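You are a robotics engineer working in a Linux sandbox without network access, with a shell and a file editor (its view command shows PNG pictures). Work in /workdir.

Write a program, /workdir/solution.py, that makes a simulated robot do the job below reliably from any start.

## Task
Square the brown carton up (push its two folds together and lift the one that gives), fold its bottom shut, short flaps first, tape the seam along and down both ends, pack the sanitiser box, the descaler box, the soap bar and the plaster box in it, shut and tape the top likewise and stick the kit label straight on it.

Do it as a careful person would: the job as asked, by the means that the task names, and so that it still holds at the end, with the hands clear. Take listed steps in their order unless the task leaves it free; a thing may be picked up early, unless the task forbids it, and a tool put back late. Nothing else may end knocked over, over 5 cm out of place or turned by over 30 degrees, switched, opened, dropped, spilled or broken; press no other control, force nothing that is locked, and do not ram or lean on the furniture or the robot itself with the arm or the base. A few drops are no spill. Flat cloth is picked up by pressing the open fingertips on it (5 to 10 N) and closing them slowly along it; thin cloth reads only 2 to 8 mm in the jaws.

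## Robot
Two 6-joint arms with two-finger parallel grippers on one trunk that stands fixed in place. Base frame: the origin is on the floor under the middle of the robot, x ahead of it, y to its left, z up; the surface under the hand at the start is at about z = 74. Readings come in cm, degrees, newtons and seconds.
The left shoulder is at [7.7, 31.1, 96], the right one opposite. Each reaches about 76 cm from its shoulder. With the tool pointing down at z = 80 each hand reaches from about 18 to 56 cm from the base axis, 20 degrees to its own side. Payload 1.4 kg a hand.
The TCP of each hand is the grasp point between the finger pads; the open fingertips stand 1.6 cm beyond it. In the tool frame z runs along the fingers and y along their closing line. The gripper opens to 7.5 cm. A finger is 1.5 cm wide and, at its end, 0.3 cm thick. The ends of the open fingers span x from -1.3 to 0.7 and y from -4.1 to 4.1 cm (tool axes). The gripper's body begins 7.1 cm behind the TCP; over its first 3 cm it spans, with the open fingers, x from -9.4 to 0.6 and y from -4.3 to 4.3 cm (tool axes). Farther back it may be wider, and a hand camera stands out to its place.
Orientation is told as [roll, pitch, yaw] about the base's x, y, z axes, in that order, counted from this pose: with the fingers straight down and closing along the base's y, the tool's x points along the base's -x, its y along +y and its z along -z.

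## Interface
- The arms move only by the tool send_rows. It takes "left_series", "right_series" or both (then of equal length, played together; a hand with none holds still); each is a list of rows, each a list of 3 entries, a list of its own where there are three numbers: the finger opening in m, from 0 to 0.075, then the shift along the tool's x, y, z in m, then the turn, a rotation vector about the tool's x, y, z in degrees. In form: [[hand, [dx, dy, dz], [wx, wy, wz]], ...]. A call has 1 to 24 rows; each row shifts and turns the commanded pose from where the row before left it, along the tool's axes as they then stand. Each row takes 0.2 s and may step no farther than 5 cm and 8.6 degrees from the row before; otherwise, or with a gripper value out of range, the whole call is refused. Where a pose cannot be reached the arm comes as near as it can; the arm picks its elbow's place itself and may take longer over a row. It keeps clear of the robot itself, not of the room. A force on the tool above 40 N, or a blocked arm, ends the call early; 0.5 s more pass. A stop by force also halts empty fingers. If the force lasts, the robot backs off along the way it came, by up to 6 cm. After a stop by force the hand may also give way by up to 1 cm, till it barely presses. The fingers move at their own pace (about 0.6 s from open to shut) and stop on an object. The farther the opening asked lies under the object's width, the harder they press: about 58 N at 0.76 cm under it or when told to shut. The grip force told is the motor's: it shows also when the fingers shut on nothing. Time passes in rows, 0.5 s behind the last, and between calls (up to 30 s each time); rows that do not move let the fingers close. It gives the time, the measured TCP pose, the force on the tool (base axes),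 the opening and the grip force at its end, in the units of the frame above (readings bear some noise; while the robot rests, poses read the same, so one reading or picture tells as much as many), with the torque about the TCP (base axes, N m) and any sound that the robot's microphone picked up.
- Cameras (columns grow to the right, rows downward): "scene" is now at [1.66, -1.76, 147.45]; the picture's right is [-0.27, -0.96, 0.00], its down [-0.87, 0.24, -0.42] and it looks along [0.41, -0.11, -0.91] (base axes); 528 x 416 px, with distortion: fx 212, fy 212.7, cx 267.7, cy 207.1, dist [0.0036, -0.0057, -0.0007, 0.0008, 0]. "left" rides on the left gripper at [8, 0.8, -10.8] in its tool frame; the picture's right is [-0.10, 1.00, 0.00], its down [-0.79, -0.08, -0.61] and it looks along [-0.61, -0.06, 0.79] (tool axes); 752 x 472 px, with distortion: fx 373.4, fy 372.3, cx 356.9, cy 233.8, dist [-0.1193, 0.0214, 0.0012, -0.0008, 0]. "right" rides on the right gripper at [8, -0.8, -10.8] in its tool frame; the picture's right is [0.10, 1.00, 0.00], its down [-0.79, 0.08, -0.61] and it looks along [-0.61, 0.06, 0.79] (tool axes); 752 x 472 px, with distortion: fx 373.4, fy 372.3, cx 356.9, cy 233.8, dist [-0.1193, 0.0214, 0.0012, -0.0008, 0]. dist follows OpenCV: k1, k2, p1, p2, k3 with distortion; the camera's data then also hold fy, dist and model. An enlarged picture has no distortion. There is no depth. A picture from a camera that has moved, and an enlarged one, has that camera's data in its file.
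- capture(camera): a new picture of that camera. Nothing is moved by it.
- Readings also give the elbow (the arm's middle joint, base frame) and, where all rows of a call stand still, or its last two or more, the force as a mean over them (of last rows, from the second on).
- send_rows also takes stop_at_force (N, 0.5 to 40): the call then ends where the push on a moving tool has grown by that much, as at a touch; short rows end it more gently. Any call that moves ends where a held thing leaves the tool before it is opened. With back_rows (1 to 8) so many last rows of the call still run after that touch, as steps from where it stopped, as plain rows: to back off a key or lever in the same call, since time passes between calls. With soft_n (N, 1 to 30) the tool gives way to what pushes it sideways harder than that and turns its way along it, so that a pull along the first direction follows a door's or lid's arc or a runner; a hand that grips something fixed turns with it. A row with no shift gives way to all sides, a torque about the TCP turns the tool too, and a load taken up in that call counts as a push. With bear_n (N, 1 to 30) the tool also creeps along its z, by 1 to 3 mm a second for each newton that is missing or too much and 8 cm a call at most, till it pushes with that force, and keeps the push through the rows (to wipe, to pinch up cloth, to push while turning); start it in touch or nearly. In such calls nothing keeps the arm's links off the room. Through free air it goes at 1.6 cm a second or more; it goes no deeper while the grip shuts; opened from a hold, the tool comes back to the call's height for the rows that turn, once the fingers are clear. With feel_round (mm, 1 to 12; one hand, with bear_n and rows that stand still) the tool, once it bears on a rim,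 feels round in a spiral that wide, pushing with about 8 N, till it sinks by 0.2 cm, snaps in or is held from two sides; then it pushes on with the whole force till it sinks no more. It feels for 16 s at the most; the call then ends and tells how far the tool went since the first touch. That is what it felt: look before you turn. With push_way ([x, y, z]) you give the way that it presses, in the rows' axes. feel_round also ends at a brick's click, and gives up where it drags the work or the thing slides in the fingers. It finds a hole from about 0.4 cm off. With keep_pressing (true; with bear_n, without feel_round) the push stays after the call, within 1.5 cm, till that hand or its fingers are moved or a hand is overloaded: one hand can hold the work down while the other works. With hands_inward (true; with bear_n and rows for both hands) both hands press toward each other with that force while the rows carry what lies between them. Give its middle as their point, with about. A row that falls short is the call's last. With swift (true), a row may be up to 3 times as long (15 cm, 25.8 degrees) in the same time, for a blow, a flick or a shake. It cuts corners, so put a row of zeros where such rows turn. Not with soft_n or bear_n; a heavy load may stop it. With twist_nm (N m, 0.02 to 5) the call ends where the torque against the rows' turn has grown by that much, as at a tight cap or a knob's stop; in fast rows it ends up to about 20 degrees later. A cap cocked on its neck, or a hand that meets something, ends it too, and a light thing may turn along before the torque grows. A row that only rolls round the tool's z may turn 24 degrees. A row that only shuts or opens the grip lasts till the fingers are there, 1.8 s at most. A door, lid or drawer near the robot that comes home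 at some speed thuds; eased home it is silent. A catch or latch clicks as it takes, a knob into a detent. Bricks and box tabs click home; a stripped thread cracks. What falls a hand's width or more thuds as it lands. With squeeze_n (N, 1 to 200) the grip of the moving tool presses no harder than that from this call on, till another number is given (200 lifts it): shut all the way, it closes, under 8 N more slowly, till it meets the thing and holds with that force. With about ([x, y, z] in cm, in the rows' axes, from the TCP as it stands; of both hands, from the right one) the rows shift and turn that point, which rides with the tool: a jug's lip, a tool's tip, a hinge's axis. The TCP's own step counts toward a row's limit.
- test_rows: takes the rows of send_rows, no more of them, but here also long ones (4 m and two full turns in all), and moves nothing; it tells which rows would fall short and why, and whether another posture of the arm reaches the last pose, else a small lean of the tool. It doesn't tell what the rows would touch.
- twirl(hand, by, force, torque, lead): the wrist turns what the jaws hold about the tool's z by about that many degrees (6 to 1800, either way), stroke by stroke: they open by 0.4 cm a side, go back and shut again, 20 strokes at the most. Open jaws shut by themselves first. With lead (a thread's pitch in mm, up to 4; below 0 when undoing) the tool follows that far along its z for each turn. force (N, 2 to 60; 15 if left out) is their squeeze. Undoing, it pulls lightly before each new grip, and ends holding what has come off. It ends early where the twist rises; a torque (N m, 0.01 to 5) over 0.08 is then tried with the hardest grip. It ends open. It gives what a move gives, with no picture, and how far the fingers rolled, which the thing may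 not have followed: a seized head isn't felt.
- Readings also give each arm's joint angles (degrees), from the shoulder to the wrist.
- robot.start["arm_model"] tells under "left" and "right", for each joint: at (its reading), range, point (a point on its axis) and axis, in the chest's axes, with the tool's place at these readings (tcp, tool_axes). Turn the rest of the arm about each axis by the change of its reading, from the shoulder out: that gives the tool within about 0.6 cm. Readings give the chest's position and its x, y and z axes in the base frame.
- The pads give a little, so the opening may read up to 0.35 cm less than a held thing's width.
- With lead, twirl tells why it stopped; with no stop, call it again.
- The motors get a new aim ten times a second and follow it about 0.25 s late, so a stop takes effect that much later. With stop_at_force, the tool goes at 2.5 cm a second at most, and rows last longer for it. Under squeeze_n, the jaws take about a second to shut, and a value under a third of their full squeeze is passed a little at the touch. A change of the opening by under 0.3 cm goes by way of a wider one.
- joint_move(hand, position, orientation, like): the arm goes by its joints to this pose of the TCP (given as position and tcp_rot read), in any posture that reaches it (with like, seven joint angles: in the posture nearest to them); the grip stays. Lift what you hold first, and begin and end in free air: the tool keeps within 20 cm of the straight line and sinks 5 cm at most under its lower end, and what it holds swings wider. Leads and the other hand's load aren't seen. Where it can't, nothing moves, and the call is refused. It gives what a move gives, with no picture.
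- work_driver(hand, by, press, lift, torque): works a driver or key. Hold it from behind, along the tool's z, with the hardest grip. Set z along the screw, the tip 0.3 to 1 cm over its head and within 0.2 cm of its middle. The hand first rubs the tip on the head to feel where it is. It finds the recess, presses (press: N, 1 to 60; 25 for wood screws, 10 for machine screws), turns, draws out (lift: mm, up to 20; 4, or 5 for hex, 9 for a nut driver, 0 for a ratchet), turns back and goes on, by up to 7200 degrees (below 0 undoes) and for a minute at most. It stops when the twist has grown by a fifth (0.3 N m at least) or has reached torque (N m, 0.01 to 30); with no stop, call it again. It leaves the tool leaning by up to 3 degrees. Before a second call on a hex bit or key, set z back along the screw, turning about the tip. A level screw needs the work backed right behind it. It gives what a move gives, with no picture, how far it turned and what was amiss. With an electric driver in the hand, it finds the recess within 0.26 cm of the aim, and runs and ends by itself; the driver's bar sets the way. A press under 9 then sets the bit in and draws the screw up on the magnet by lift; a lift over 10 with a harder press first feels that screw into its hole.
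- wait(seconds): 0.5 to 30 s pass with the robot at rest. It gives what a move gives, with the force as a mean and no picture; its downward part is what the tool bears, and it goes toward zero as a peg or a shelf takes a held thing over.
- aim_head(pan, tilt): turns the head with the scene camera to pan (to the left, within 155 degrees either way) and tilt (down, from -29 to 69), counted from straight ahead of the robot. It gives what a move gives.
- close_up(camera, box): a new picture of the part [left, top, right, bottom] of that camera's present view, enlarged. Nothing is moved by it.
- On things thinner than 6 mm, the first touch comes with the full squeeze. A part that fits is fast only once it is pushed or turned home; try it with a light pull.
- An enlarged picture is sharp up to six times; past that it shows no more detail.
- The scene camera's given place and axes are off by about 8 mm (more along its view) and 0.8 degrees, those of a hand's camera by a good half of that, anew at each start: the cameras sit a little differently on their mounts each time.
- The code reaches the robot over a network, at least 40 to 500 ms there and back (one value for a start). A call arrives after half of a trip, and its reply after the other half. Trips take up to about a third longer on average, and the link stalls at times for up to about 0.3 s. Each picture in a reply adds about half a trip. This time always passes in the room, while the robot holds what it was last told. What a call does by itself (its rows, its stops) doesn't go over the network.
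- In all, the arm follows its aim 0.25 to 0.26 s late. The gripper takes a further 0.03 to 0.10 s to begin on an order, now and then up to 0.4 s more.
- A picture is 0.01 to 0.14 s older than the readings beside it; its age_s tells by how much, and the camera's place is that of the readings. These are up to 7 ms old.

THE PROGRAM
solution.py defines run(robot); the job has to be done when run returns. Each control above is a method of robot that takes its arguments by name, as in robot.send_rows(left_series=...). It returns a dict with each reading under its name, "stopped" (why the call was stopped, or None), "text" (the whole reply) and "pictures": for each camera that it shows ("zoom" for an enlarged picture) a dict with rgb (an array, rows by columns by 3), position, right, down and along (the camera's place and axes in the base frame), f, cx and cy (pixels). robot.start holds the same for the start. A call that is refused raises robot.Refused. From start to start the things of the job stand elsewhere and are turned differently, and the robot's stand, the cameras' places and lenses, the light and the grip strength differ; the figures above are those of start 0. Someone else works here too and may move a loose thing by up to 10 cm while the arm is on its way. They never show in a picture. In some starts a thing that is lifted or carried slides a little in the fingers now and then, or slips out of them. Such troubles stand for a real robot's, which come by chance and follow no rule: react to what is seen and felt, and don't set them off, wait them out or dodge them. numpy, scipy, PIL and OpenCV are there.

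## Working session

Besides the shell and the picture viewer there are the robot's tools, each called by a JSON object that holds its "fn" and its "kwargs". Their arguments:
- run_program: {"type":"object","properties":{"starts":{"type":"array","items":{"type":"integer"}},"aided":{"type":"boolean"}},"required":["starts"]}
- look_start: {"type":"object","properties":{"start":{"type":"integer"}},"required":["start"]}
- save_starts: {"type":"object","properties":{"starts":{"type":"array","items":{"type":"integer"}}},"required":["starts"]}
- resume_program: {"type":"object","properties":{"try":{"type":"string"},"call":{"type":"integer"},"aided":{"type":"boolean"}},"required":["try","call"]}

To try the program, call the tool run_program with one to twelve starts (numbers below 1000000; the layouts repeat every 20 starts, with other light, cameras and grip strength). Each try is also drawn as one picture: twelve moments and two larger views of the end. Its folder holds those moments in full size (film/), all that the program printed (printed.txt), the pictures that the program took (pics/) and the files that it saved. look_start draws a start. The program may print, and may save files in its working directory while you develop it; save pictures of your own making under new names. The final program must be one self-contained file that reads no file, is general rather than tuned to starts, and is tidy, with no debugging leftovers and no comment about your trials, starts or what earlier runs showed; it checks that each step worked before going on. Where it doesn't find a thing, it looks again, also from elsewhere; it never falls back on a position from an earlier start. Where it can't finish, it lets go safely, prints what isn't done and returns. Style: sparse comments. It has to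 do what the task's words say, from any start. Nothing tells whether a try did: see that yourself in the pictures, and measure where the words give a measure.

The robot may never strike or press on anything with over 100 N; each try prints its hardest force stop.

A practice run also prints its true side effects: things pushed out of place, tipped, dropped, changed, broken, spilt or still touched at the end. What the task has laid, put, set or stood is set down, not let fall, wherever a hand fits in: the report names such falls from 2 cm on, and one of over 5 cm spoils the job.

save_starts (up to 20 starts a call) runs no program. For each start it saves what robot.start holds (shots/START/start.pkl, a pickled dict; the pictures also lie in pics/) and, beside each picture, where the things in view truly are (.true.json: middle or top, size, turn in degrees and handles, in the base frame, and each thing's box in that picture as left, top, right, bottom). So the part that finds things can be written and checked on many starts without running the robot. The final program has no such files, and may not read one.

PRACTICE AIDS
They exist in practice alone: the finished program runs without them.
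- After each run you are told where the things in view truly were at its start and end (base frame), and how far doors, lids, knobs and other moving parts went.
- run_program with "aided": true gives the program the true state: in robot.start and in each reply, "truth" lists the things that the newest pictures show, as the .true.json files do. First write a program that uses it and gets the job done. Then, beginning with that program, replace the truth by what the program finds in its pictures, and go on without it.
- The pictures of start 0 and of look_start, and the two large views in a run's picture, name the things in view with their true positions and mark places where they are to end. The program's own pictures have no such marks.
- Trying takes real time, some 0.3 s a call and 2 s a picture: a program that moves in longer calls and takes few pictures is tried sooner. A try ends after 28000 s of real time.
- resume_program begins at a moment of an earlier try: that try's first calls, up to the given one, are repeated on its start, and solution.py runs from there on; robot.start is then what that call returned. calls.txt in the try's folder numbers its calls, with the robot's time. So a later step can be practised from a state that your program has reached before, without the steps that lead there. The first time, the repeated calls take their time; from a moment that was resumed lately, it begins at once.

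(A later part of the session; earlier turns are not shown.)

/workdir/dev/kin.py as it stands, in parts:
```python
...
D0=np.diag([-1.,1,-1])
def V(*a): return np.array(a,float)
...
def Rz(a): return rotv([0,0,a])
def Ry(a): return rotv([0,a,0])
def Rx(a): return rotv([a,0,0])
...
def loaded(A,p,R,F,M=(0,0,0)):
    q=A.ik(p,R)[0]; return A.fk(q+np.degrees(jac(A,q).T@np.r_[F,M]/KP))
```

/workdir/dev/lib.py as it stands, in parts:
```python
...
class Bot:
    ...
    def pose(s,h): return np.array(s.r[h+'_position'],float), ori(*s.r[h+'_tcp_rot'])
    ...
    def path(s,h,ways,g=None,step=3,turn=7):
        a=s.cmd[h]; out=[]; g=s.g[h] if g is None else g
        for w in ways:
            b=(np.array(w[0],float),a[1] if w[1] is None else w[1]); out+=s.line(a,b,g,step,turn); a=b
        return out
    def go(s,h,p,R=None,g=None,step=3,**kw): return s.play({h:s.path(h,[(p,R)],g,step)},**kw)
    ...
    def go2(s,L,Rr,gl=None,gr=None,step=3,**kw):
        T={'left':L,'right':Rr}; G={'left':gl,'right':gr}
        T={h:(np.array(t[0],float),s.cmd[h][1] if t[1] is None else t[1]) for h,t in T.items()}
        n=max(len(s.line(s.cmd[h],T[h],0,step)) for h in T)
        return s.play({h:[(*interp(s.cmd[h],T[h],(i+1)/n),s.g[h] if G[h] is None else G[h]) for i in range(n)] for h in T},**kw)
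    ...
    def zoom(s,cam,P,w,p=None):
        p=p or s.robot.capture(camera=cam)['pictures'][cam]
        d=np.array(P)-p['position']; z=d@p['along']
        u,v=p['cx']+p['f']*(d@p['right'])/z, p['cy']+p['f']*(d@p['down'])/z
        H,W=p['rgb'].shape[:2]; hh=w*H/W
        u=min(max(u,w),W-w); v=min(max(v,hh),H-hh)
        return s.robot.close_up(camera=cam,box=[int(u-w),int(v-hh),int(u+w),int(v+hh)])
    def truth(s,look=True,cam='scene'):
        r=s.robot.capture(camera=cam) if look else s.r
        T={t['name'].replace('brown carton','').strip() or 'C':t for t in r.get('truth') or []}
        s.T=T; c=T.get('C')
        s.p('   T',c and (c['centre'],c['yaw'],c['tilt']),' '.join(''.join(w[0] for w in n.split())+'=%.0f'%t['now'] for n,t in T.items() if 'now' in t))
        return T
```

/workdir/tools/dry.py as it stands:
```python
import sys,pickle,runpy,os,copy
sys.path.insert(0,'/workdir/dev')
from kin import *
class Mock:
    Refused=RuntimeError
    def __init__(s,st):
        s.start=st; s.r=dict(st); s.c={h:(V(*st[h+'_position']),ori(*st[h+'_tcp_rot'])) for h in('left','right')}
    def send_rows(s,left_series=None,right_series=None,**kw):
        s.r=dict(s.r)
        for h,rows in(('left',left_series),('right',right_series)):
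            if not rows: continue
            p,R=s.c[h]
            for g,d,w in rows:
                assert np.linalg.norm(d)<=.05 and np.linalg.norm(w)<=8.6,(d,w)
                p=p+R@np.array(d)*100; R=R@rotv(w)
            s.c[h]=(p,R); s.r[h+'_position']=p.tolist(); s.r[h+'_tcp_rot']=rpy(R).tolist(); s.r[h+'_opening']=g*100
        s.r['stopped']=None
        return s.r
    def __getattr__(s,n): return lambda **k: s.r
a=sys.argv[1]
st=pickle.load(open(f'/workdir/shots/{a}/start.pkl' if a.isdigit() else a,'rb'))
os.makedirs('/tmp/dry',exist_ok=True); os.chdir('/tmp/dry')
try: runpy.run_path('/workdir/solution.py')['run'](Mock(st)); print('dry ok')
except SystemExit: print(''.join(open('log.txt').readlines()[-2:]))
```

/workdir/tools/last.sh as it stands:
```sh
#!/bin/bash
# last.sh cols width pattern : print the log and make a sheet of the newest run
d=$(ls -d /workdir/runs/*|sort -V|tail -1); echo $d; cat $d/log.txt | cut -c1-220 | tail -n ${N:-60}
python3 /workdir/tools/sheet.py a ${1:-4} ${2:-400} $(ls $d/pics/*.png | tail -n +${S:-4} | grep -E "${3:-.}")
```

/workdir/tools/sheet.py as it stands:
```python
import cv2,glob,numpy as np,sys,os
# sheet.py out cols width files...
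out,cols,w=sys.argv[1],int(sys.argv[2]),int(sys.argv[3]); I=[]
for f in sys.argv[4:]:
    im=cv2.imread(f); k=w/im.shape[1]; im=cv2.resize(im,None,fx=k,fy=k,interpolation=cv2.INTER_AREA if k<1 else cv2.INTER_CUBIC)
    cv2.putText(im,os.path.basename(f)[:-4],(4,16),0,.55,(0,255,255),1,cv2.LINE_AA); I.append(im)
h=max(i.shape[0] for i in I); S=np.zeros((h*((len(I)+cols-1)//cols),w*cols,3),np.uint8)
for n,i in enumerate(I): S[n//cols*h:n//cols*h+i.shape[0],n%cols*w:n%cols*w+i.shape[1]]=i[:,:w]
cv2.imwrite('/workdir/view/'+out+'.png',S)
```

```bash
cd /workdir; N=200 tools/last.sh 4 400 zoom | sed 's/ltf.*//; s/cmd.*F/F/; s/ o 0.*//; s/[a-z]*f=-*0//g' | paste -s | sed 's/==/\n==/g'
```

```text
/workdir/runs/011_start0	L 3.6 F [-1.9, 0.7, -0.4]	R 3.6 F [-1.6, 1.4, 0.1]	
== lean 12 12	   T ([42.5, -13.9, 74.2], -89.0, 0) bw=178    lw=2 	L 6.5 F [-1.1, 1.8, -0.4]	R 6.5 F [-0.6, 0.3, 1.7]	L 8.7 F [-0.6, 1.0, 6.5]	R 8.7 F [-0.4, -0.7, 4.5]	L 10.9 F [-4.1, 8.7, 8.6]	R 10.9 F [-0.4, -5.1, 4.0]	   T ([42.6, -13.5, 74.2], -89.0, 0) lw=2  bw=178 	L 13.0 F [-4.9, 18.0, 9.7]	R 13.0 F [0.6, -13.2, 6.1]	   T ([42.6, -13.5, 74.2], -89.0, 0) lw=2  bw=178 	L 15.1 F [-5.6, 24.5, 9.5]	R 15.1 F [1.9, -18.7, 5.9]	   T ([42.6, -13.5, 74.2], -89.0, 0) lw=2  bw=178 	L 16.3 F [-4.8, 25.5, 8.9]	R 16.3 F [0.5, -18.9, 1.7]	   T ([42.6, -13.5, 74.2], -89.0, 0) lw=2  bw=178 	L 17.3 F [-6.6, 24.5, 10.2]	R 17.3 F [0.9, -18.9, -1.4]	   T ([42.6, -13.5, 74.2], -89.0, 0) lw=2  bw=178 	L 22.2 F [-0.7, 0.6, 0.4]	R 22.2 F [-1.0, 1.2, 0.3]	
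== lean 0 12	   T ([42.6, -13.6, 74.2], -90.0, 0) lw=2  bw=178 	L 23.7 F [0.0, 1.5, -0.6]	R 23.7 F [0.5, 0.7, -0.7]	L 25.9 F [-2.2, 0.2, 6.7]	R 25.9 F [0.8, 0.5, 5.1]	L 28.2 F [-4.8, 9.0, 10.4]	R 28.2 F [1.0, -2.6, 0.5]	   T ([42.6, -13.6, 74.2], -90.0, 0) lw=2  bw=178 	L 30.4 F [-3.5, 16.7, 8.2]	R 30.4 F [1.3, -10.5, 4.3]	   T ([42.7, -12.9, 74.2], -90.0, 0) lw=2  bw=178 	L 32.8 F [-3.0, 24.7, 7.7]	R 32.8 F [1.9, -18.8, 5.1]	   T ([42.7, -12.9, 74.2], -90.0, 0) lw=2  bw=178 	L 34.1 F [-4.2, 25.2, 9.4]	R 34.1 F [1.2, -18.1, 1.4]	   T ([42.7, -12.9, 74.2], -90.0, 0) lw=2  bw=178 	L 35.1 F [-4.0, 25.4, 9.1]	R 35.1 F [0.2, -18.3, -0.5]	   T ([42.7, -12.9, 74.2], -90.0, 0) lw=2  bw=178 	L 40.3 F [0.8, -2.2, 0.1]	R 40.3 F [-0.5, 1.2, 0.5]	
== lean 0 25	   T ([42.9, -13.5, 74.2], -92.0, 0) lw=2  bw=178 	L 41.5 F [1.2, -0.6, -0.1]	R 41.5 F [-2.1, 1.4, 0.5]	L 43.7 F [-1.4, 0.6, 8.2]	R 43.7 F [0.3, -0.8, 4.2]	L 46.1 F [-3.9, 11.1, 8.8]	R 46.1 F [0.3, -2.5, 1.0]	   T ([43.0, -12.4, 74.2], -93.0, 0) lw=2  bw=178  	L 48.3 F [-5.1, 18.9, 8.8]	R 48.3 F [2.1, -10.7, 3.4]	   T ([43.0, -12.4, 74.2], -93.0, 0) lw=2  bw=178  	L 50.6 F [-5.5, 25.5, 9.0]	R 50.6 F [1.4, -18.0, 3.3]	   T ([43.0, -12.4, 74.2], -93.0, 0) lw=2  bw=178  	L 51.8 F [-3.5, 25.5, 10.2]	R 51.8 F [-0.2, -16.9, -0.3]	   T ([43.0, -12.4, 74.2], -93.0, 0) lw=2  bw=178  	L 52.8 F [-4.1, 25.4, 9.8]	R 52.8 F [0.0, -17.6, -1.2]	   T ([43.0, -12.4, 74.2], -93.0, 0) lw=2  bw=178  	L 58.0 F [-1.3, 1.0, 0.1]	R 58.0 F [0.0, 0.4, 0.5]	
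== lean 25 0	   T ([43.8, -13.5, 74.2], -94.0, 0) lw=2  bw=178  	L 59.8 F [1.3, -1.6, -0.6]	R 59.8 F [2.7, -1.7, 0.1]	L 62.3 F [-3.1, 3.1, 9.3]	R 62.3 F [-0.5, 0.4, 5.9]	L 64.5 F [2.0, -1.1, 1.0]	R 64.5 F [0.8, -0.1, 3.1]	   T ([43.8, -15.1, 74.2], -93.0, 0) lw=2  bw=178    	L 67.3 F [-1.7, 12.6, 4.7]	R 67.3 F [-1.3, -13.4, 8.5]	   T ([43.3, -13.5, 74.2], -91.0, 0) lw=2  bw=178    	L 69.3 F [-3.5, 21.5, 6.9]	R 69.3 F [-0.8, -21.1, 8.5]	   T ([43.3, -13.5, 74.2], -91.0, 0) lw=2  bw=178    	L 70.5 F [-2.3, 22.1, 6.3]	R 70.5 F [-0.7, -19.9, 4.9]	   T ([43.3, -13.5, 74.2], -91.0, 0) lw=2  bw=178    	L 71.6 F [-3.1, 21.8, 7.3]	R 71.6 F [-0.3, -18.9, 2.0]	   T ([43.3, -13.5, 74.2], -91.0, 0) lw=2  bw=178    	L 75.9 F [0.7, -0.8, -0.1]	R 75.9 F [-1.2, 0.1, 0.7]	
== lean 0 0	   T ([43.4, -13.6, 74.2], -90.0, 0) lw=2  bw=178  	L 77.6 F [-1.1, 2.2, 0.2]	R 77.6 F [0.1, 0.3, -1.0]	L 79.9 F [-2.1, 2.0, 8.3]	R 79.9 F [-1.7, 1.3, 7.8]	L 82.1 F [-2.1, 5.6, 5.8]	R 82.1 F [0.1, -8.3, 9.9]	   T ([43.4, -13.8, 74.2], -91.0, 0) lw=2  bw=178 	L 84.3 F [-1.8, 2.4, 1.6]	R 84.3 F [-0.5, -9.9, 8.6]	   T ([43.7, -12.7, 74.2], -91.0, 0) lw=2   bw=178 	L 86.6 F [-2.4, 3.4, -0.3]	R 86.6 F [0.5, -1.9, 0.8]	   T ([41.9, -4.6, 74.2], -94.0, 0) bw=178    lw=2   	L 87.8 F [-1.3, 1.9, -0.7]	R 87.8 F [-0.1, -2.8, -0.9]	   T ([41.9, -4.5, 74.2], -94.0, 0) bw=178    lw=2   	L 88.8 F [-2.0, 1.3, 0.5]	R 88.8 F [-0.9, -2.8, -1.0]	   T ([41.9, -4.5, 74.2], -94.0, 0) bw=178    lw=2   	L 94.2 F [0.6, -3.8, 4.3]	R 94.2 F [-2.4, 6.7, 6.2]
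```

View /workdir/view/a.png

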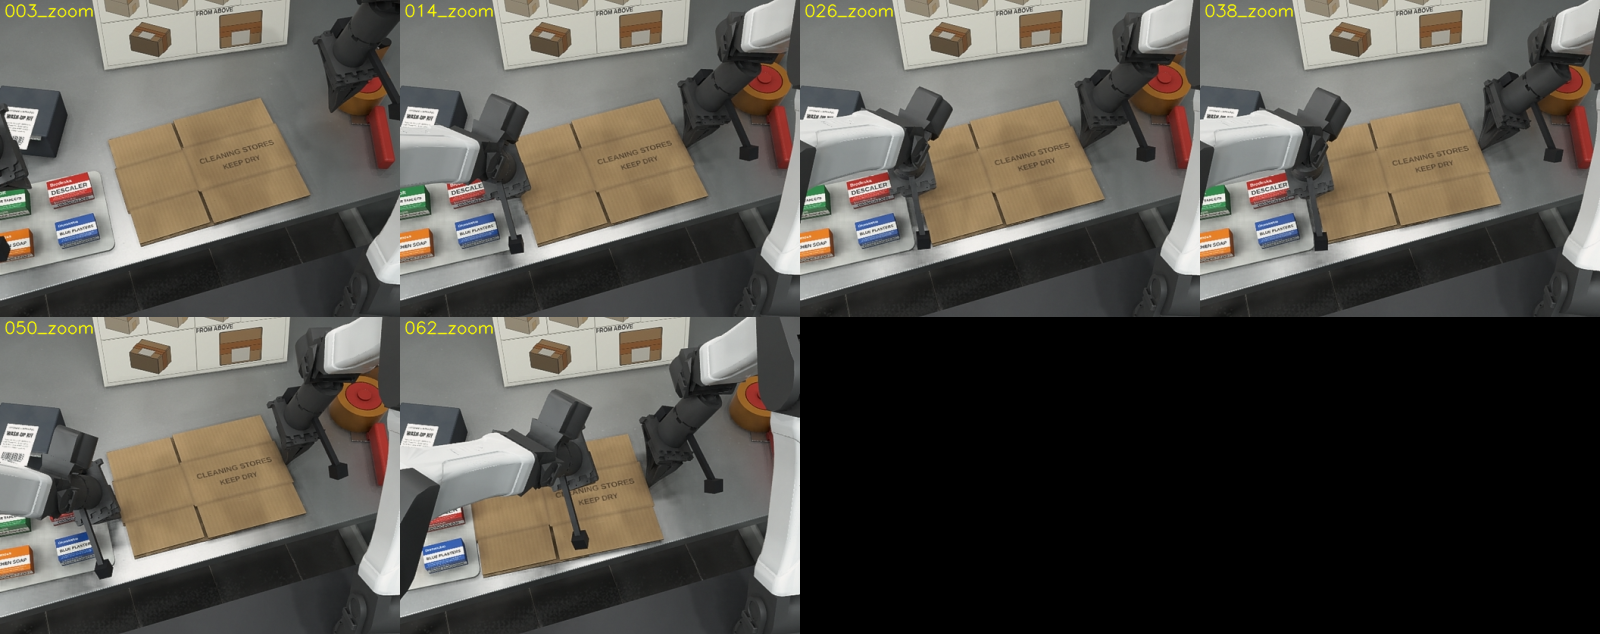

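```bash
cd /workdir; cat > solution.py <<'E'
import sys
sys.path.insert(0,'/workdir/dev')
from lib import *
def run(robot):
    b=Bot(robot); L,R='left','right'
    b.go(R,[36,-37,88],Ry(-30)@D0)
    b.go(R,[37,-38,77.5],Ry(-50)@D0)
    b.zoom(R,[36,-37.5,74.7],70)
    b.go(R,[37,-21,77.5],Ry(-50)@D0)
    b.zoom(R,[31,-21,74.7],110)
    b.go(R,[37,-5,77.5],Rz(10)@Ry(-50)@D0)
    b.zoom(R,[36,-4,74.7],70)
    b.go(R,[34,-18,78],Ry(20)@D0)
    b.zoom(R,[33,-18,74.7],130)
    b.go(R,[40,-38,78],Ry(15)@D0)
    b.zoom(R,[38,-38,74.7],90)
    b.go(R,[30,-20,98],Rz(60)@Ry(-70)@D0)
    robot.aim_head(pan=-25,tilt=55)
    b.zoom('scene',b.pose(R)[0]-b.pose(R)[1][:,2]*5,44)
    b.go(R,[30,-20,98],Rz(60)@Ry(-90)@Rz(-65)@D0,0)
    b.zoom('scene',b.pose(R)[0]-b.pose(R)[1][:,2]*5,44)
    b.go(R,[30,-20,98],Rz(60)@Ry(-90)@Rz(25)@D0,0)
    b.zoom('scene',b.pose(R)[0]-b.pose(R)[1][:,2]*5,44)
E
python3 tools/dry.py 0 2>&1 | tail -3
```

```text
R 0.0 cmd [ 30. -20.  98.] [ 90. -25. -30.] err [0. 0. 0.] [ 0. -0.  0.] F [0.1, 0.2, 0.6] o 0.0  
UNREACH right 12 [ 30. -20.  98.] [-90. -65. 150.] (array([-13.84, -32.8 , 176.38, -53.58,  16.16, -25.  ]), np.float64(-1.3831293404962821))
```

```bash
cd /workdir; sed -i 's/\[30,-20,98\]/[38,-12,100]/g; s/Rz(60)/Rz(50)/g' solution.py; python3 tools/dry.py 0 2>&1 | tail -3
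```

```text
dry ok
```

{"fn": "run_program", "kwargs": {"starts": [0]}}

```text
start 0: the program ran to its end; ended at 32 s after 26 calls; force stops 0; side effects: none; picture: runs/012_start0/film.png
truly, at the start (base frame, cm): brown carton middle [42.5, -13.9, 74.2], turned -89.0 degrees; sanitiser box middle [44.4, 17.3, 76.6], turned -95.0 degrees; brown carton inside top [38.1, -14.0, 81.3], turned -89.0 degrees; descaler box middle [43.9, 5.3, 76.3], turned -90.0 degrees; soap bar middle [36.0, 17.7, 76.1], turned -95.0 degrees; plaster box middle [35.5, 5.7, 76.2], turned -90.0 degrees; kit label middle [56.8, 11.8, 81.5], turned -113.0 degrees; brown carton left bottom flap middle [34.2, -11.1, 74.8], turned to 0.0 degrees (shut 90.0, open 0.0); brown carton front bottom flap middle [33.9, -14.1, 74.2], turned to 0.0 degrees (shut 90.0, open 0.0); brown carton left wall middle [42.5, -10.9, 74.8], turned to 2.0 degrees (shut 90.0, open 0.0); brown carton back bottom flap middle [34.2, -28.1, 75.1], turned to 0.0 degrees (shut 90.0, open 0.0); brown carton back wall middle [42.8, -27.9, 75.1], turned to 178.0 degrees (shut 90.0, open 0.0); brown carton left top flap middle [50.7, -10.8, 74.8], turned to 0.0 degrees (shut 90.0, open 0.0); brown carton front top flap middle [51.2, -13.8, 74.2], turned to 0.0 degrees (shut 90.0, open 0.0); brown carton back top flap middle [51.4, -27.8, 75.1], turned to 0.0 degrees (shut 90.0, open 0.0); stores board middle [40.0, 11.5, 74.4], turned -93.0 degrees
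truly, at the end (base frame, cm): brown carton middle [42.5, -14.0, 74.2], turned -86.0 degrees; sanitiser box middle [44.4, 17.3, 76.6], turned -95.0 degrees; brown carton inside top [38.0, -14.3, 81.3], turned -86.0 degrees; descaler box middle [43.9, 5.3, 76.3], turned -90.0 degrees; soap bar middle [36.0, 17.7, 76.1], turned -95.0 degrees; plaster box middle [35.5, 5.7, 76.2], turned -90.0 degrees; kit label middle [56.8, 11.8, 81.5], turned -113.0 degrees; brown carton left wall middle [42.3, -11.0, 74.8], turned to 2.0 degrees (shut 90.0, open 0.0); brown carton left bottom flap middle [34.0, -11.6, 74.8], turned to 0.0 degrees (shut 90.0, open 0.0); brown carton front bottom flap middle [33.9, -14.6, 74.2], turned to 0.0 degrees (shut 90.0, open 0.0); brown carton left top flap middle [50.5, -10.5, 74.8], turned to 0.0 degrees (shut 90.0, open 0.0); brown carton front top flap middle [51.1, -13.4, 74.2], turned to 0.0 degrees (shut 90.0, open 0.0); brown carton back wall middle [43.4, -28.0, 75.1], turned to 178.0 degrees (shut 90.0, open 0.0); brown carton back bottom flap middle [34.8, -28.5, 75.0], turned to 0.5 degrees (shut 90.0, open 0.0); brown carton back top flap middle [52.0, -27.4, 75.1], turned to 0.0 degrees (shut 90.0, open 0.0); stores board middle [40.0, 11.5, 74.4], turned -93.0 degrees
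truly, parts that move: brown carton left bottom flap turns from 90 (shut) to 0 (open) degrees: 0 at the start, 0 to 0 on the way, 0 at the end; brown carton front bottom flap turns from 90 (shut) to 0 (open) degrees: 0 at the start, 0 to 0 on the way, 0 at the end; brown carton left wall turns from 90 (shut) to 0 (open) degrees: 2 at the start, 2 to 2 on the way, 2 at the end; brown carton back bottom flap turns from 90 (shut) to 0 (open) degrees: 0 at the start, 0 to 0.5 on the way, 0.5 at the end; brown carton back wall turns from 90 (shut) to 0 (open) degrees: 178 at the start, 178 to 178 on the way, 178 at the end; brown carton left top flap turns from 90 (shut) to 0 (open) degrees: 0 at the start, 0 to 0 on the way, 0 at the end; brown carton front top flap turns from 90 (shut) to 0 (open) degrees: 0 at the start, 0 to 0 on the way, 0 at the end; brown carton back top flap turns from 90 (shut) to 0 (open) degrees: 0 at the start, 0 to 0 on the way, 0 at the end
```

```bash
cd /workdir; N=1 tools/last.sh 3 560 zoom
```

```text
/workdir/runs/012_start0
R 30.9 cmd [ 38. -12. 100.] [-90. -65. 140.] err [ 0.25 -0.02  0.05] [1.3 1.4 0.2] F [3.1, 0.2, -1.0] o 0.02  
```

View /workdir/view/a.png

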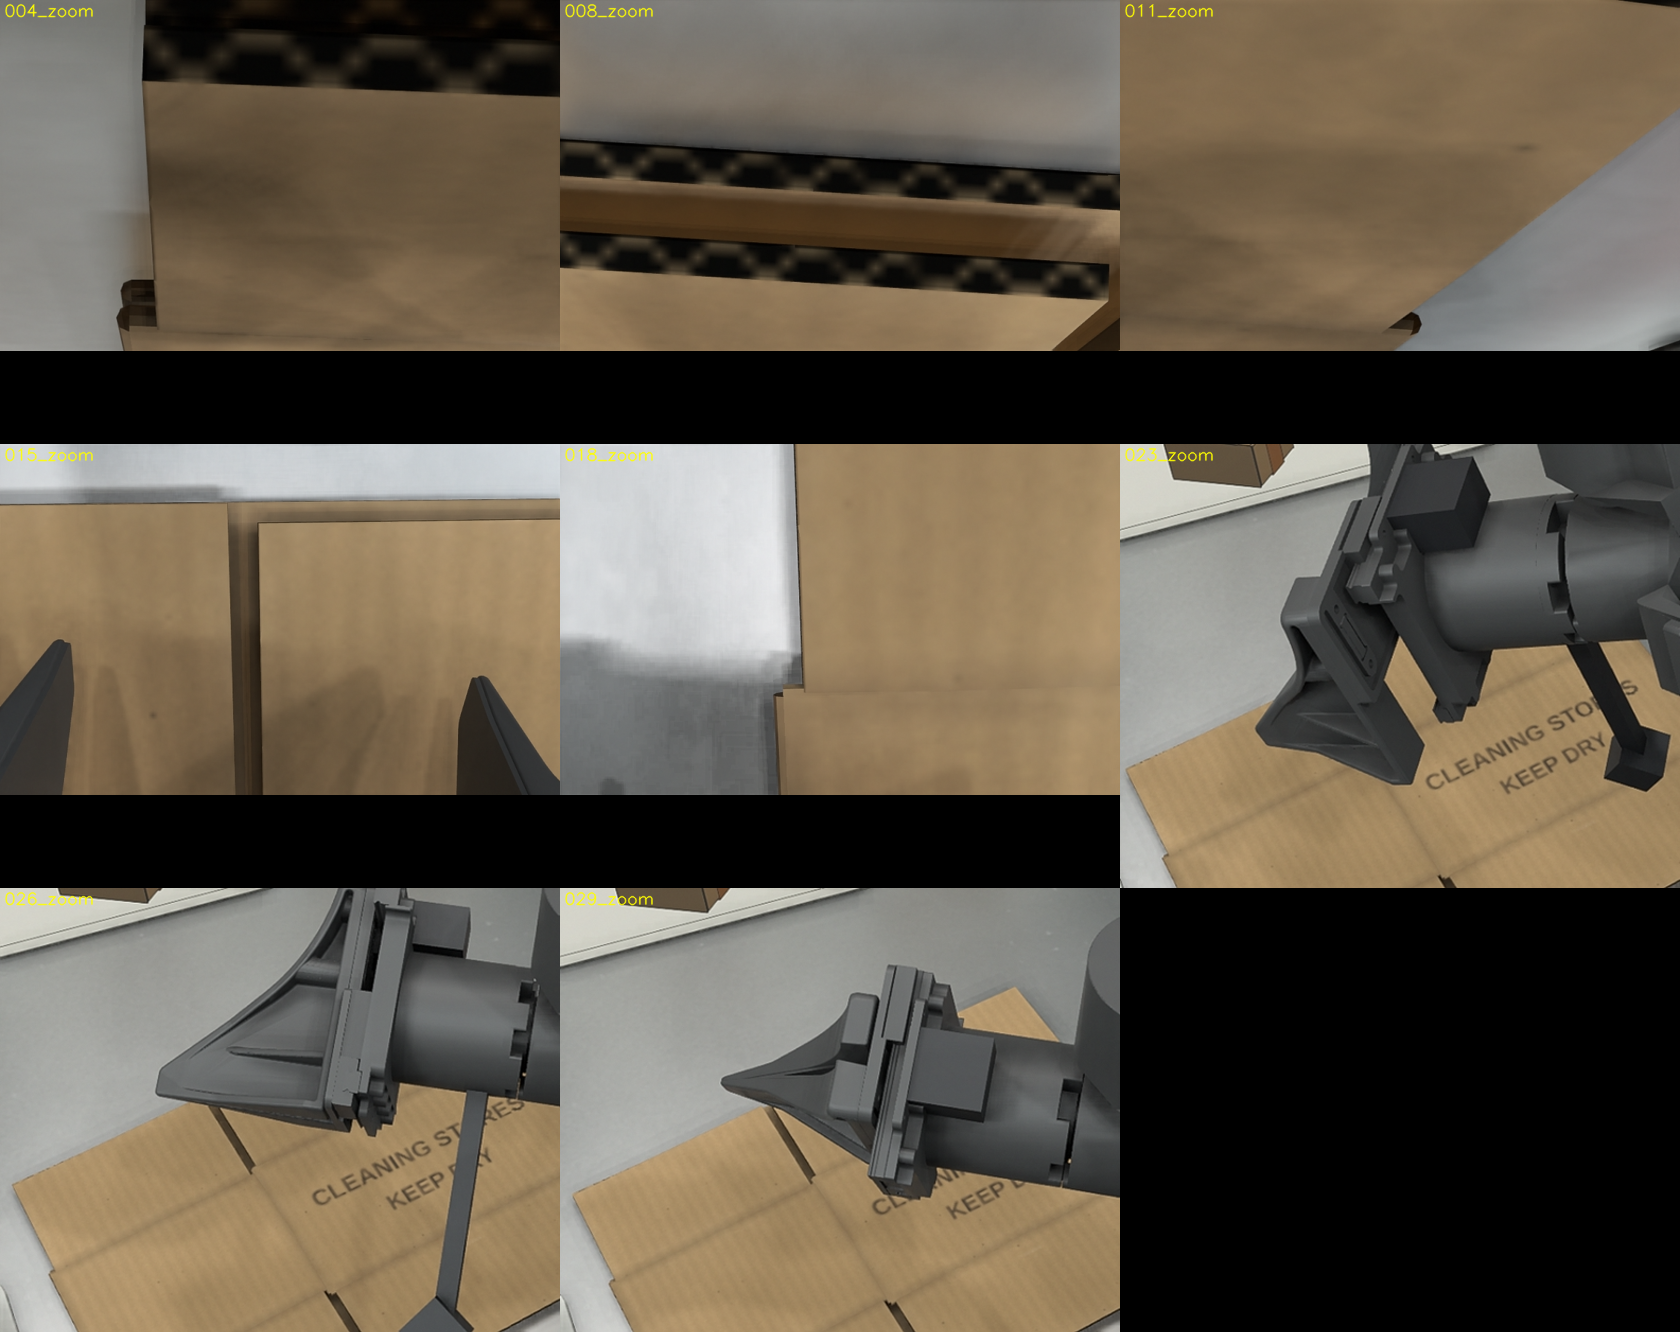

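```bash
cd /workdir; cat > solution.py <<'E'
import sys
sys.path.insert(0,'/workdir/dev')
from lib import *
def run(robot):
    b=Bot(robot); L,R='left','right'
    Z=lambda: b.zoom('scene',[42,-20,80],100)
    b.go2(([38,10,92],Rx(-15)@Ry(-20)@D0),([42,-44,86],Ry(-10)@D0),0,0)
    Z()
    RL=Rx(-20)@Ry(-22)@D0; RR=Rx(22)@Ry(-10)@D0
    pl=V(42.3,-2.8,75.3); pr=V(42.8,-39.5,75.3)
    b.go2((pl+V(0,1,4),RL),(pr+V(0,-1,4),RR))
    b.go2(loaded(b.arm[L],pl+V(0,1,0),RL,V(0,0,-6)),loaded(b.arm[R],pr+V(0,-1,0),RR,V(0,0,-6)),step=1)
    for F,fz,dz in ((8,-6,0),(14,-4,0),(14,2,1),(14,2,2.5),(20,2,2.5),(25,2,2.5),(29,2,2.5),(33,2,2.5),(36,2,2.5),(39,2,2.5)):
        b.go2(loaded(b.arm[L],pl,RL,V(0,-min(F,32),-7)),loaded(b.arm[R],pr+V(0,0,dz),RR,V(0,F,fz)),step=1)
        T=b.truth(False); th=T.get('left wall',{'now':2})['now']
        if th>5 or b.r['stopped']: break
    Z()
E
python3 tools/dry.py 0 2>&1 | tail -3
```

```text
dry ok
```

{"fn": "run_program", "kwargs": {"starts": [0], "aided": true}}

```text
start 0: the program ran to its end; ended at 12 s after 8 calls; force stops 1, the hardest at 40 N; side effects: kit carton right is still touched; picture: runs/013_start0/film.png
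truly, at the start (base frame, cm): brown carton middle [42.5, -13.9, 74.2], turned -89.0 degrees; sanitiser box middle [44.4, 17.3, 76.6], turned -95.0 degrees; brown carton inside top [38.1, -14.0, 81.3], turned -89.0 degrees; descaler box middle [43.9, 5.3, 76.3], turned -90.0 degrees; soap bar middle [36.0, 17.7, 76.1], turned -95.0 degrees; plaster box middle [35.5, 5.7, 76.2], turned -90.0 degrees; kit label middle [56.8, 11.8, 81.5], turned -113.0 degrees; brown carton left bottom flap middle [34.2, -11.1, 74.8], turned to 0.0 degrees (shut 90.0, open 0.0); brown carton front bottom flap middle [33.9, -14.1, 74.2], turned to 0.0 degrees (shut 90.0, open 0.0); brown carton left wall middle [42.5, -10.9, 74.8], turned to 2.0 degrees (shut 90.0, open 0.0); brown carton back bottom flap middle [34.2, -28.1, 75.1], turned to 0.0 degrees (shut 90.0, open 0.0); brown carton back wall middle [42.8, -27.9, 75.1], turned to 178.0 degrees (shut 90.0, open 0.0); brown carton left top flap middle [50.7, -10.8, 74.8], turned to 0.0 degrees (shut 90.0, open 0.0); brown carton front top flap middle [51.2, -13.8, 74.2], turned to 0.0 degrees (shut 90.0, open 0.0); brown carton back top flap middle [51.4, -27.8, 75.1], turned to 0.0 degrees (shut 90.0, open 0.0); stores board middle [40.0, 11.5, 74.4], turned -93.0 degrees
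truly, at the end (base frame, cm): brown carton middle [42.6, -13.7, 74.2], turned -90.0 degrees; sanitiser box middle [44.4, 17.3, 76.6], turned -95.0 degrees; brown carton inside top [38.2, -13.8, 81.4], turned -90.0 degrees; descaler box middle [43.9, 5.3, 76.3], turned -90.0 degrees; soap bar middle [36.0, 17.7, 76.1], turned -95.0 degrees; plaster box middle [35.5, 5.7, 76.2], turned -90.0 degrees; kit label middle [56.8, 11.8, 81.5], turned -113.0 degrees; brown carton right wall middle [42.8, -30.7, 74.4], turned to 2.0 degrees (shut 90.0, open 0.0); brown carton left wall middle [42.6, -10.7, 74.8], turned to 2.0 degrees (shut 90.0, open 0.0); brown carton left bottom flap middle [34.4, -10.8, 74.8], turned to 0.0 degrees (shut 90.0, open 0.0); brown carton back wall middle [42.8, -27.7, 75.1], turned to 178.0 degrees (shut 90.0, open 0.0); brown carton right bottom flap middle [34.5, -30.8, 74.4], turned to 0.0 degrees (shut 90.0, open 0.0); brown carton left top flap middle [50.9, -10.6, 74.8], turned to 0.0 degrees (shut 90.0, open 0.0); brown carton front bottom flap middle [34.0, -13.8, 74.2], turned to 0.0 degrees (shut 90.0, open 0.0); brown carton back bottom flap middle [34.1, -27.8, 75.1], turned to 0.0 degrees (shut 90.0, open 0.0); brown carton back top flap middle [51.4, -27.6, 75.1], turned to 0.0 degrees (shut 90.0, open 0.0)
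truly, parts that move: brown carton left bottom flap turns from 90 (shut) to 0 (open) degrees: 0 at the start, 0 to 0 on the way, 0 at the end; brown carton front bottom flap turns from 90 (shut) to 0 (open) degrees: 0 at the start, 0 to 0 on the way, 0 at the end; brown carton left wall turns from 90 (shut) to 0 (open) degrees: 2 at the start, 2 to 2 on the way, 2 at the end; brown carton back bottom flap turns from 90 (shut) to 0 (open) degrees: 0 at the start, 0 to 0 on the way, 0 at the end; brown carton back wall turns from 90 (shut) to 0 (open) degrees: 178 at the start, 178 to 178 on the way, 178 at the end; brown carton left top flap turns from 90 (shut) to 0 (open) degrees: 0 at the start, 0 to 0 on the way, 0 at the end; brown carton front top flap turns from 90 (shut) to 0 (open) degrees: 0 at the start, 0 to 0 on the way, 0 at the end; brown carton back top flap turns from 90 (shut) to 0 (open) degrees: 0 at the start, 0 to 0 on the way, 0 at the end
```

```bash
cd /workdir; N=200 tools/last.sh 4 400 zoom | sed 's/ltf.*//; s/cmd.*F/F/; s/ o 0.*//; s/[a-z]*f=-*0//g' | paste -s | sed 's/==/\n==/g'
```

```text
/workdir/runs/013_start0	L 3.6 F [-1.6, 0.5, 0.0]	R 3.6 F [-1.5, 1.4, 0.1]	L 6.5 F [-1.1, 1.5, -0.2]	R 6.5 F [-2.6, 2.0, 0.9]	L 8.9 F [-1.2, 1.9, 7.8]	R 8.9 F [0.5, -0.2, 4.2]	L 11.2 F [0.4, -0.6, -0.1]	R 11.2 F [-0.3, -0.6, 0.9]	   T ([42.6, -13.7, 74.2], -90.0, 0) lw=2  bw=178 
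```

```bash
cd /workdir; tail -3 runs/013_start0/log.txt | cut -c1-400; python3 - <<'E'
s=open('solution.py').read()
s=s.replace("RR,V(0,F,fz)),step=1)","RR,V(0,F,fz)),step=.3 if F<10 else .6)").replace("((8,-6,0),","((3,-3,0),(8,-4,0),")
open('solution.py','w').write(s)
E
```

```text
L 11.2 cmd [40.5 -5.4 74.7] [-26. -18.   6.] err [0.74 3.34 0.78] [ 5.6 -0.5  2.2] F [0.4, -0.6, -0.1] o 0.03 stopped in row 6 (left hand): the force on the tool passed its limit at 40 N (the readings are from after the stop); the commanded pose is now the measured one 
R 11.2 cmd [ 40.9 -35.8  74.5] [29. -4. -4.] err [ 1.47 -2.73  0.7 ] [-5.1 -3.6 -0. ] F [-0.3, -0.6, 0.9] o 0.01 stopped in row 6 (left hand): the force on the tool passed its limit at 40 N (the readings are from after the stop); the commanded pose is now the measured one 
   T ([42.6, -13.7, 74.2], -90.0, 0) lw=2 lbf=0 bw=178 ltf=0 fbf=0 bbf=0 btf=0 ftf=0
```

{"fn": "run_program", "kwargs": {"starts": [0], "aided": true}}

```text
start 0: the program ran to its end; ended at 17 s after 9 calls; force stops 1, the hardest at 40 N; side effects: kit carton right is still touched; picture: runs/014_start0/film.png
truly, at the start (base frame, cm): brown carton middle [42.5, -13.9, 74.2], turned -89.0 degrees; sanitiser box middle [44.4, 17.3, 76.6], turned -95.0 degrees; brown carton inside top [38.1, -14.0, 81.3], turned -89.0 degrees; descaler box middle [43.9, 5.3, 76.3], turned -90.0 degrees; soap bar middle [36.0, 17.7, 76.1], turned -95.0 degrees; plaster box middle [35.5, 5.7, 76.2], turned -90.0 degrees; kit label middle [56.8, 11.8, 81.5], turned -113.0 degrees; brown carton left bottom flap middle [34.2, -11.1, 74.8], turned to 0.0 degrees (shut 90.0, open 0.0); brown carton front bottom flap middle [33.9, -14.1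, 74.2], turned to 0.0 degrees (shut 90.0, open 0.0); brown carton left wall middle [42.5, -10.9, 74.8], turned to 2.0 degrees (shut 90.0, open 0.0); brown carton back bottom flap middle [34.2, -28.1, 75.1], turned to 0.0 degrees (shut 90.0, open 0.0); brown carton back wall middle [42.8, -27.9, 75.1], turned to 178.0 degrees (shut 90.0, open 0.0); brown carton left top flap middle [50.7, -10.8, 74.8], turned to 0.0 degrees (shut 90.0, open 0.0); brown carton front top flap middle [51.2, -13.8, 74.2], turned to 0.0 degrees (shut 90.0, open 0.0); brown carton back top flap middle [51.4, -27.8, 75.1], turned to 0.0 degrees (shut 90.0, open 0.0); stores board middle [40.0, 11.5, 74.4], turned -93.0 degrees
truly, at the end (base frame, cm): brown carton middle [42.9, -12.6, 74.2], turned -91.0 degrees; sanitiser box middle [44.4, 17.3, 76.6], turned -95.0 degrees; brown carton inside top [38.4, -12.6, 81.3], turned -91.0 degrees; descaler box middle [43.9, 5.3, 76.3], turned -90.0 degrees; soap bar middle [36.0, 17.7, 76.1], turned -95.0 degrees; plaster box middle [35.5, 5.7, 76.2], turned -90.0 degrees; kit label middle [56.8, 11.8, 81.5], turned -113.0 degrees; brown carton right wall middle [42.7, -29.7, 74.4], turned to 2.0 degrees (shut 90.0, open 0.0); brown carton left wall middle [42.9, -9.6, 74.8], turned to 2.0 degrees (shut 90.0, open 0.0); brown carton left bottom flap middle [34.7, -9.5, 74.8], turned to 0.0 degrees (shut 90.0, open 0.0); brown carton back wall middle [42.7, -26.6, 75.1], turned to 178.0 degrees (shut 90.0, open 0.0); brown carton right bottom flap middle [34.4, -29.5, 74.4], turned to 0.1 degrees (shut 90.0, open 0.0); brown carton front bottom flap middle [34.3, -12.5, 74.2], turned to 0.1 degrees (shut 90.0, open 0.0); brown carton left top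 flap middle [51.2, -9.7, 74.8], turned to 0.0 degrees (shut 90.0, open 0.0); stores board middle [40.0, 11.5, 74.4], turned -93.0 degrees; brown carton back bottom flap middle [34.1, -26.5, 75.1], turned to 0.0 degrees (shut 90.0, open 0.0)
truly, parts that move: brown carton left bottom flap turns from 90 (shut) to 0 (open) degrees: 0 at the start, 0 to 0 on the way, 0 at the end; brown carton front bottom flap turns from 90 (shut) to 0 (open) degrees: 0 at the start, 0 to 0.1 on the way, 0.1 at the end; brown carton left wall turns from 90 (shut) to 0 (open) degrees: 2 at the start, 2 to 2 on the way, 2 at the end; brown carton back bottom flap turns from 90 (shut) to 0 (open) degrees: 0 at the start, 0 to 0 on the way, 0 at the end; brown carton back wall turns from 90 (shut) to 0 (open) degrees: 178 at the start, 178 to 178 on the way, 178 at the end; brown carton left top flap turns from 90 (shut) to 0 (open) degrees: 0 at the start, 0 to 0 on the way, 0 at the end; brown carton front top flap turns from 90 (shut) to 0 (open) degrees: 0 at the start, 0 to 0 on the way, 0 at the end; brown carton back top flap turns from 90 (shut) to 0 (open) degrees: 0 at the start, 0 to 0 on the way, 0 at the end
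```

```bash
cd /workdir; N=200 tools/last.sh 4 400 zoom | sed 's/ltf.*//; s/cmd.*F/F/; s/ o 0.0.//; s/[a-z]*f=-*0//g' | paste -s | sed 's/==/\n==/g'
```

```text
/workdir/runs/014_start0	L 3.6 F [-1.9, 0.7, -0.4]  	R 3.6 F [-1.7, 1.4, 0.0]  	L 6.7 F [-0.6, 1.3, -0.2]  	R 6.7 F [-2.6, 2.0, 1.2]  	L 9.2 F [-1.4, 2.1, 9.2]  	R 9.2 F [-0.5, 0.3, 4.3]  	L 12.1 F [-4.7, 8.6, 12.9]  	R 12.1 F [0.7, -5.1, 5.9]  	   T ([42.5, -13.9, 74.2], -89.0, 0) lw=2  bw=178 	L 15.7 F [-0.6, 0.5, 1.1] stopped in row 12 (left hand): the force on the tool passed its limit at 40 N (the readings are from after the sto	R 15.7 F [-0.3, -1.1, -0.3] stopped in row 12 (left hand): the force on the tool passed its limit at 40 N (the readings are from after	   T ([42.9, -12.8, 74.2], -91.0, 0) lw=2  bw=178  
```

```bash
cd /workdir; sed -i 's/RL=Rx(-20)@Ry(-22)@D0; RR=Rx(22)/RL=Rx(-10)@Ry(-22)@D0; RR=Rx(14)/; s/step=.3 if F<10 else .6/step=.7/; s/((3,-3,0),(8,-4,0),/((8,-6,0),/' solution.py
```

```text
(no output)
```

{"fn": "run_program", "kwargs": {"starts": [0], "aided": true}}

```text
start 0: the program ran to its end; ended at 26 s after 15 calls; force stops 0; side effects: kit carton right is still touched; kit carton left is still touched; picture: runs/015_start0/film.png
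truly, at the start (base frame, cm): brown carton middle [42.5, -13.9, 74.2], turned -89.0 degrees; sanitiser box middle [44.4, 17.3, 76.6], turned -95.0 degrees; brown carton inside top [38.1, -14.0, 81.3], turned -89.0 degrees; descaler box middle [43.9, 5.3, 76.3], turned -90.0 degrees; soap bar middle [36.0, 17.7, 76.1], turned -95.0 degrees; plaster box middle [35.5, 5.7, 76.2], turned -90.0 degrees; kit label middle [56.8, 11.8, 81.5], turned -113.0 degrees; brown carton left bottom flap middle [34.2, -11.1, 74.8], turned to 0.0 degrees (shut 90.0, open 0.0); brown carton front bottom flap middle [33.9, -14.1, 74.2], turned to 0.0 degrees (shut 90.0, open 0.0); brown carton left wall middle [42.5, -10.9, 74.8], turned to 2.0 degrees (shut 90.0, open 0.0); brown carton back bottom flap middle [34.2, -28.1, 75.1], turned to 0.0 degrees (shut 90.0, open 0.0); brown carton back wall middle [42.8, -27.9, 75.1], turned to 178.0 degrees (shut 90.0, open 0.0); brown carton left top flap middle [50.7, -10.8, 74.8], turned to 0.0 degrees (shut 90.0, open 0.0); brown carton front top flap middle [51.2, -13.8, 74.2], turned to 0.0 degrees (shut 90.0, open 0.0); brown carton back top flap middle [51.4, -27.8, 75.1], turned to 0.0 degrees (shut 90.0, open 0.0); stores board middle [40.0, 11.5, 74.4], turned -93.0 degrees
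truly, at the end (base frame, cm): brown carton middle [42.6, -13.3, 74.9], turned -89.0 degrees; sanitiser box middle [44.4, 17.3, 76.6], turned -95.0 degrees; brown carton inside top [38.1, -12.9, 82.0], turned -89.0 degrees; descaler box middle [43.9, 5.3, 76.3], turned -90.0 degrees; soap bar middle [36.0, 17.7, 76.1], turned -95.0 degrees; plaster box middle [35.5, 5.7, 76.2], turned -90.0 degrees; kit label middle [56.8, 11.8, 81.5], turned -113.0 degrees; brown carton left wall middle [42.5, -10.3, 75.3], turned to 2.0 degrees (shut 90.0, open 0.0); brown carton right wall middle [42.9, -30.3, 76.4], turned to 2.0 degrees (shut 90.0, open 0.0); brown carton left bottom flap middle [34.3, -10.4, 75.3], turned to 0.0 degrees (shut 90.0, open 0.0); brown carton back wall middle [42.8, -27.2, 76.8], turned to 178.0 degrees (shut 90.0, open 0.0); brown carton right bottom flap middle [34.7, -30.4, 76.4], turned to -0.0 degrees (shut 90.0, open 0.0); brown carton left top flap middle [50.8, -10.1, 75.3], turned to 0.0 degrees (shut 90.0, open 0.0); brown carton front bottom flap middle [34.0, -13.5, 74.9], turned to 0.0 degrees (shut 90.0, open 0.0); brown carton back bottom flap middle [34.2, -27.4, 76.8], turned to 0.0 degrees (shut 90.0, open 0.0); brown carton back top flap middle [51.5, -27.1, 76.8], turned to 0.0 degrees (shut 90.0, open 0.0)
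truly, parts that move: brown carton left bottom flap turns from 90 (shut) to 0 (open) degrees: 0 at the start, 0 to 0 on the way, 0 at the end; brown carton front bottom flap turns from 90 (shut) to 0 (open) degrees: 0 at the start, 0 to 0 on the way, 0 at the end; brown carton left wall turns from 90 (shut) to 0 (open) degrees: 2 at the start, 2 to 2 on the way, 2 at the end; brown carton back bottom flap turns from 90 (shut) to 0 (open) degrees: 0 at the start, 0 to 0 on the way, 0 at the end; brown carton back wall turns from 90 (shut) to 0 (open) degrees: 178 at the start, 178 to 178 on the way, 178 at the end; brown carton left top flap turns from 90 (shut) to 0 (open) degrees: 0 at the start, 0 to 0 on the way, 0 at the end; brown carton front top flap turns from 90 (shut) to 0 (open) degrees: 0 at the start, 0 to 0 on the way, 0 at the end; brown carton back top flap turns from 90 (shut) to 0 (open) degrees: 0 at the start, 0 to 0 on the way, 0 at the end
```

```bash
cd /workdir; N=200 tools/last.sh 4 400 zoom | sed 's/ltf.*//; s/cmd.*F/F/; s/ o 0.0.//; s/[a-z]*f=-*0//g' | paste -s | sed 's/==/\n==/g'
```

```text
/workdir/runs/015_start0	L 3.6 F [-1.7, 0.9, -0.1]  	R 3.6 F [-1.6, 1.5, 0.3]  	L 6.5 F [-1.2, 1.7, -0.7]  	R 6.5 F [-0.8, 0.9, 1.6]  	L 8.8 F [-0.3, 0.6, 7.5]  	R 8.8 F [-1.3, -0.1, 5.0]  	L 11.6 F [-3.1, 8.6, 7.5]  	R 11.6 F [-0.3, -5.5, 5.0]  	   T ([42.6, -13.3, 74.2], -89.0, 0) lw=2  bw=178 	L 13.8 F [-3.9, 15.7, 10.5]  	R 13.8 F [-0.1, -11.2, 3.3]  	   T ([42.6, -13.3, 74.2], -89.0, 0) lw=2  bw=178 	L 15.4 F [-3.6, 15.2, 9.5]  	R 15.4 F [0.7, -9.7, -1.6]  	   T ([42.6, -13.3, 74.3], -89.0, 0) lw=2  bw=178 	L 16.9 F [-2.7, 15.8, 9.9]  	R 16.9 F [0.6, -9.2, -1.0]  	   T ([42.5, -13.3, 74.7], -89.0, 3) lw=2  bw=178 	L 19.1 F [-5.3, 20.3, 9.5]  	R 19.1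 F [0.8, -14.3, -1.3]  	   T ([42.5, -13.3, 74.8], -89.0, 4) lw=2  bw=178 	L 21.1 F [-2.4, 26.7, 9.9]  	R 21.1 F [1.0, -19.2, -0.1]  	   T ([42.5, -13.3, 74.8], -89.0, 4) lw=2  bw=178 	L 22.9 F [-3.2, 29.4, 9.5]  	R 22.9 F [0.7, -21.9, -0.2]  	   T ([42.5, -13.3, 74.8], -89.0, 4) lw=2  bw=178 	L 25.1 F [-0.2, 0.3, 3.7] stopped in row 4 (left hand): the arm was blocked (hand on something outside); the commanded pose is n	R 25.1 F [-0.9, -1.5, -0.5] stopped in row 4 (left hand): the arm was blocked (hand on something outside); the commanded pose is	   T ([42.6, -13.3, 74.9], -89.0, 4) lw=2  bw=178 
```

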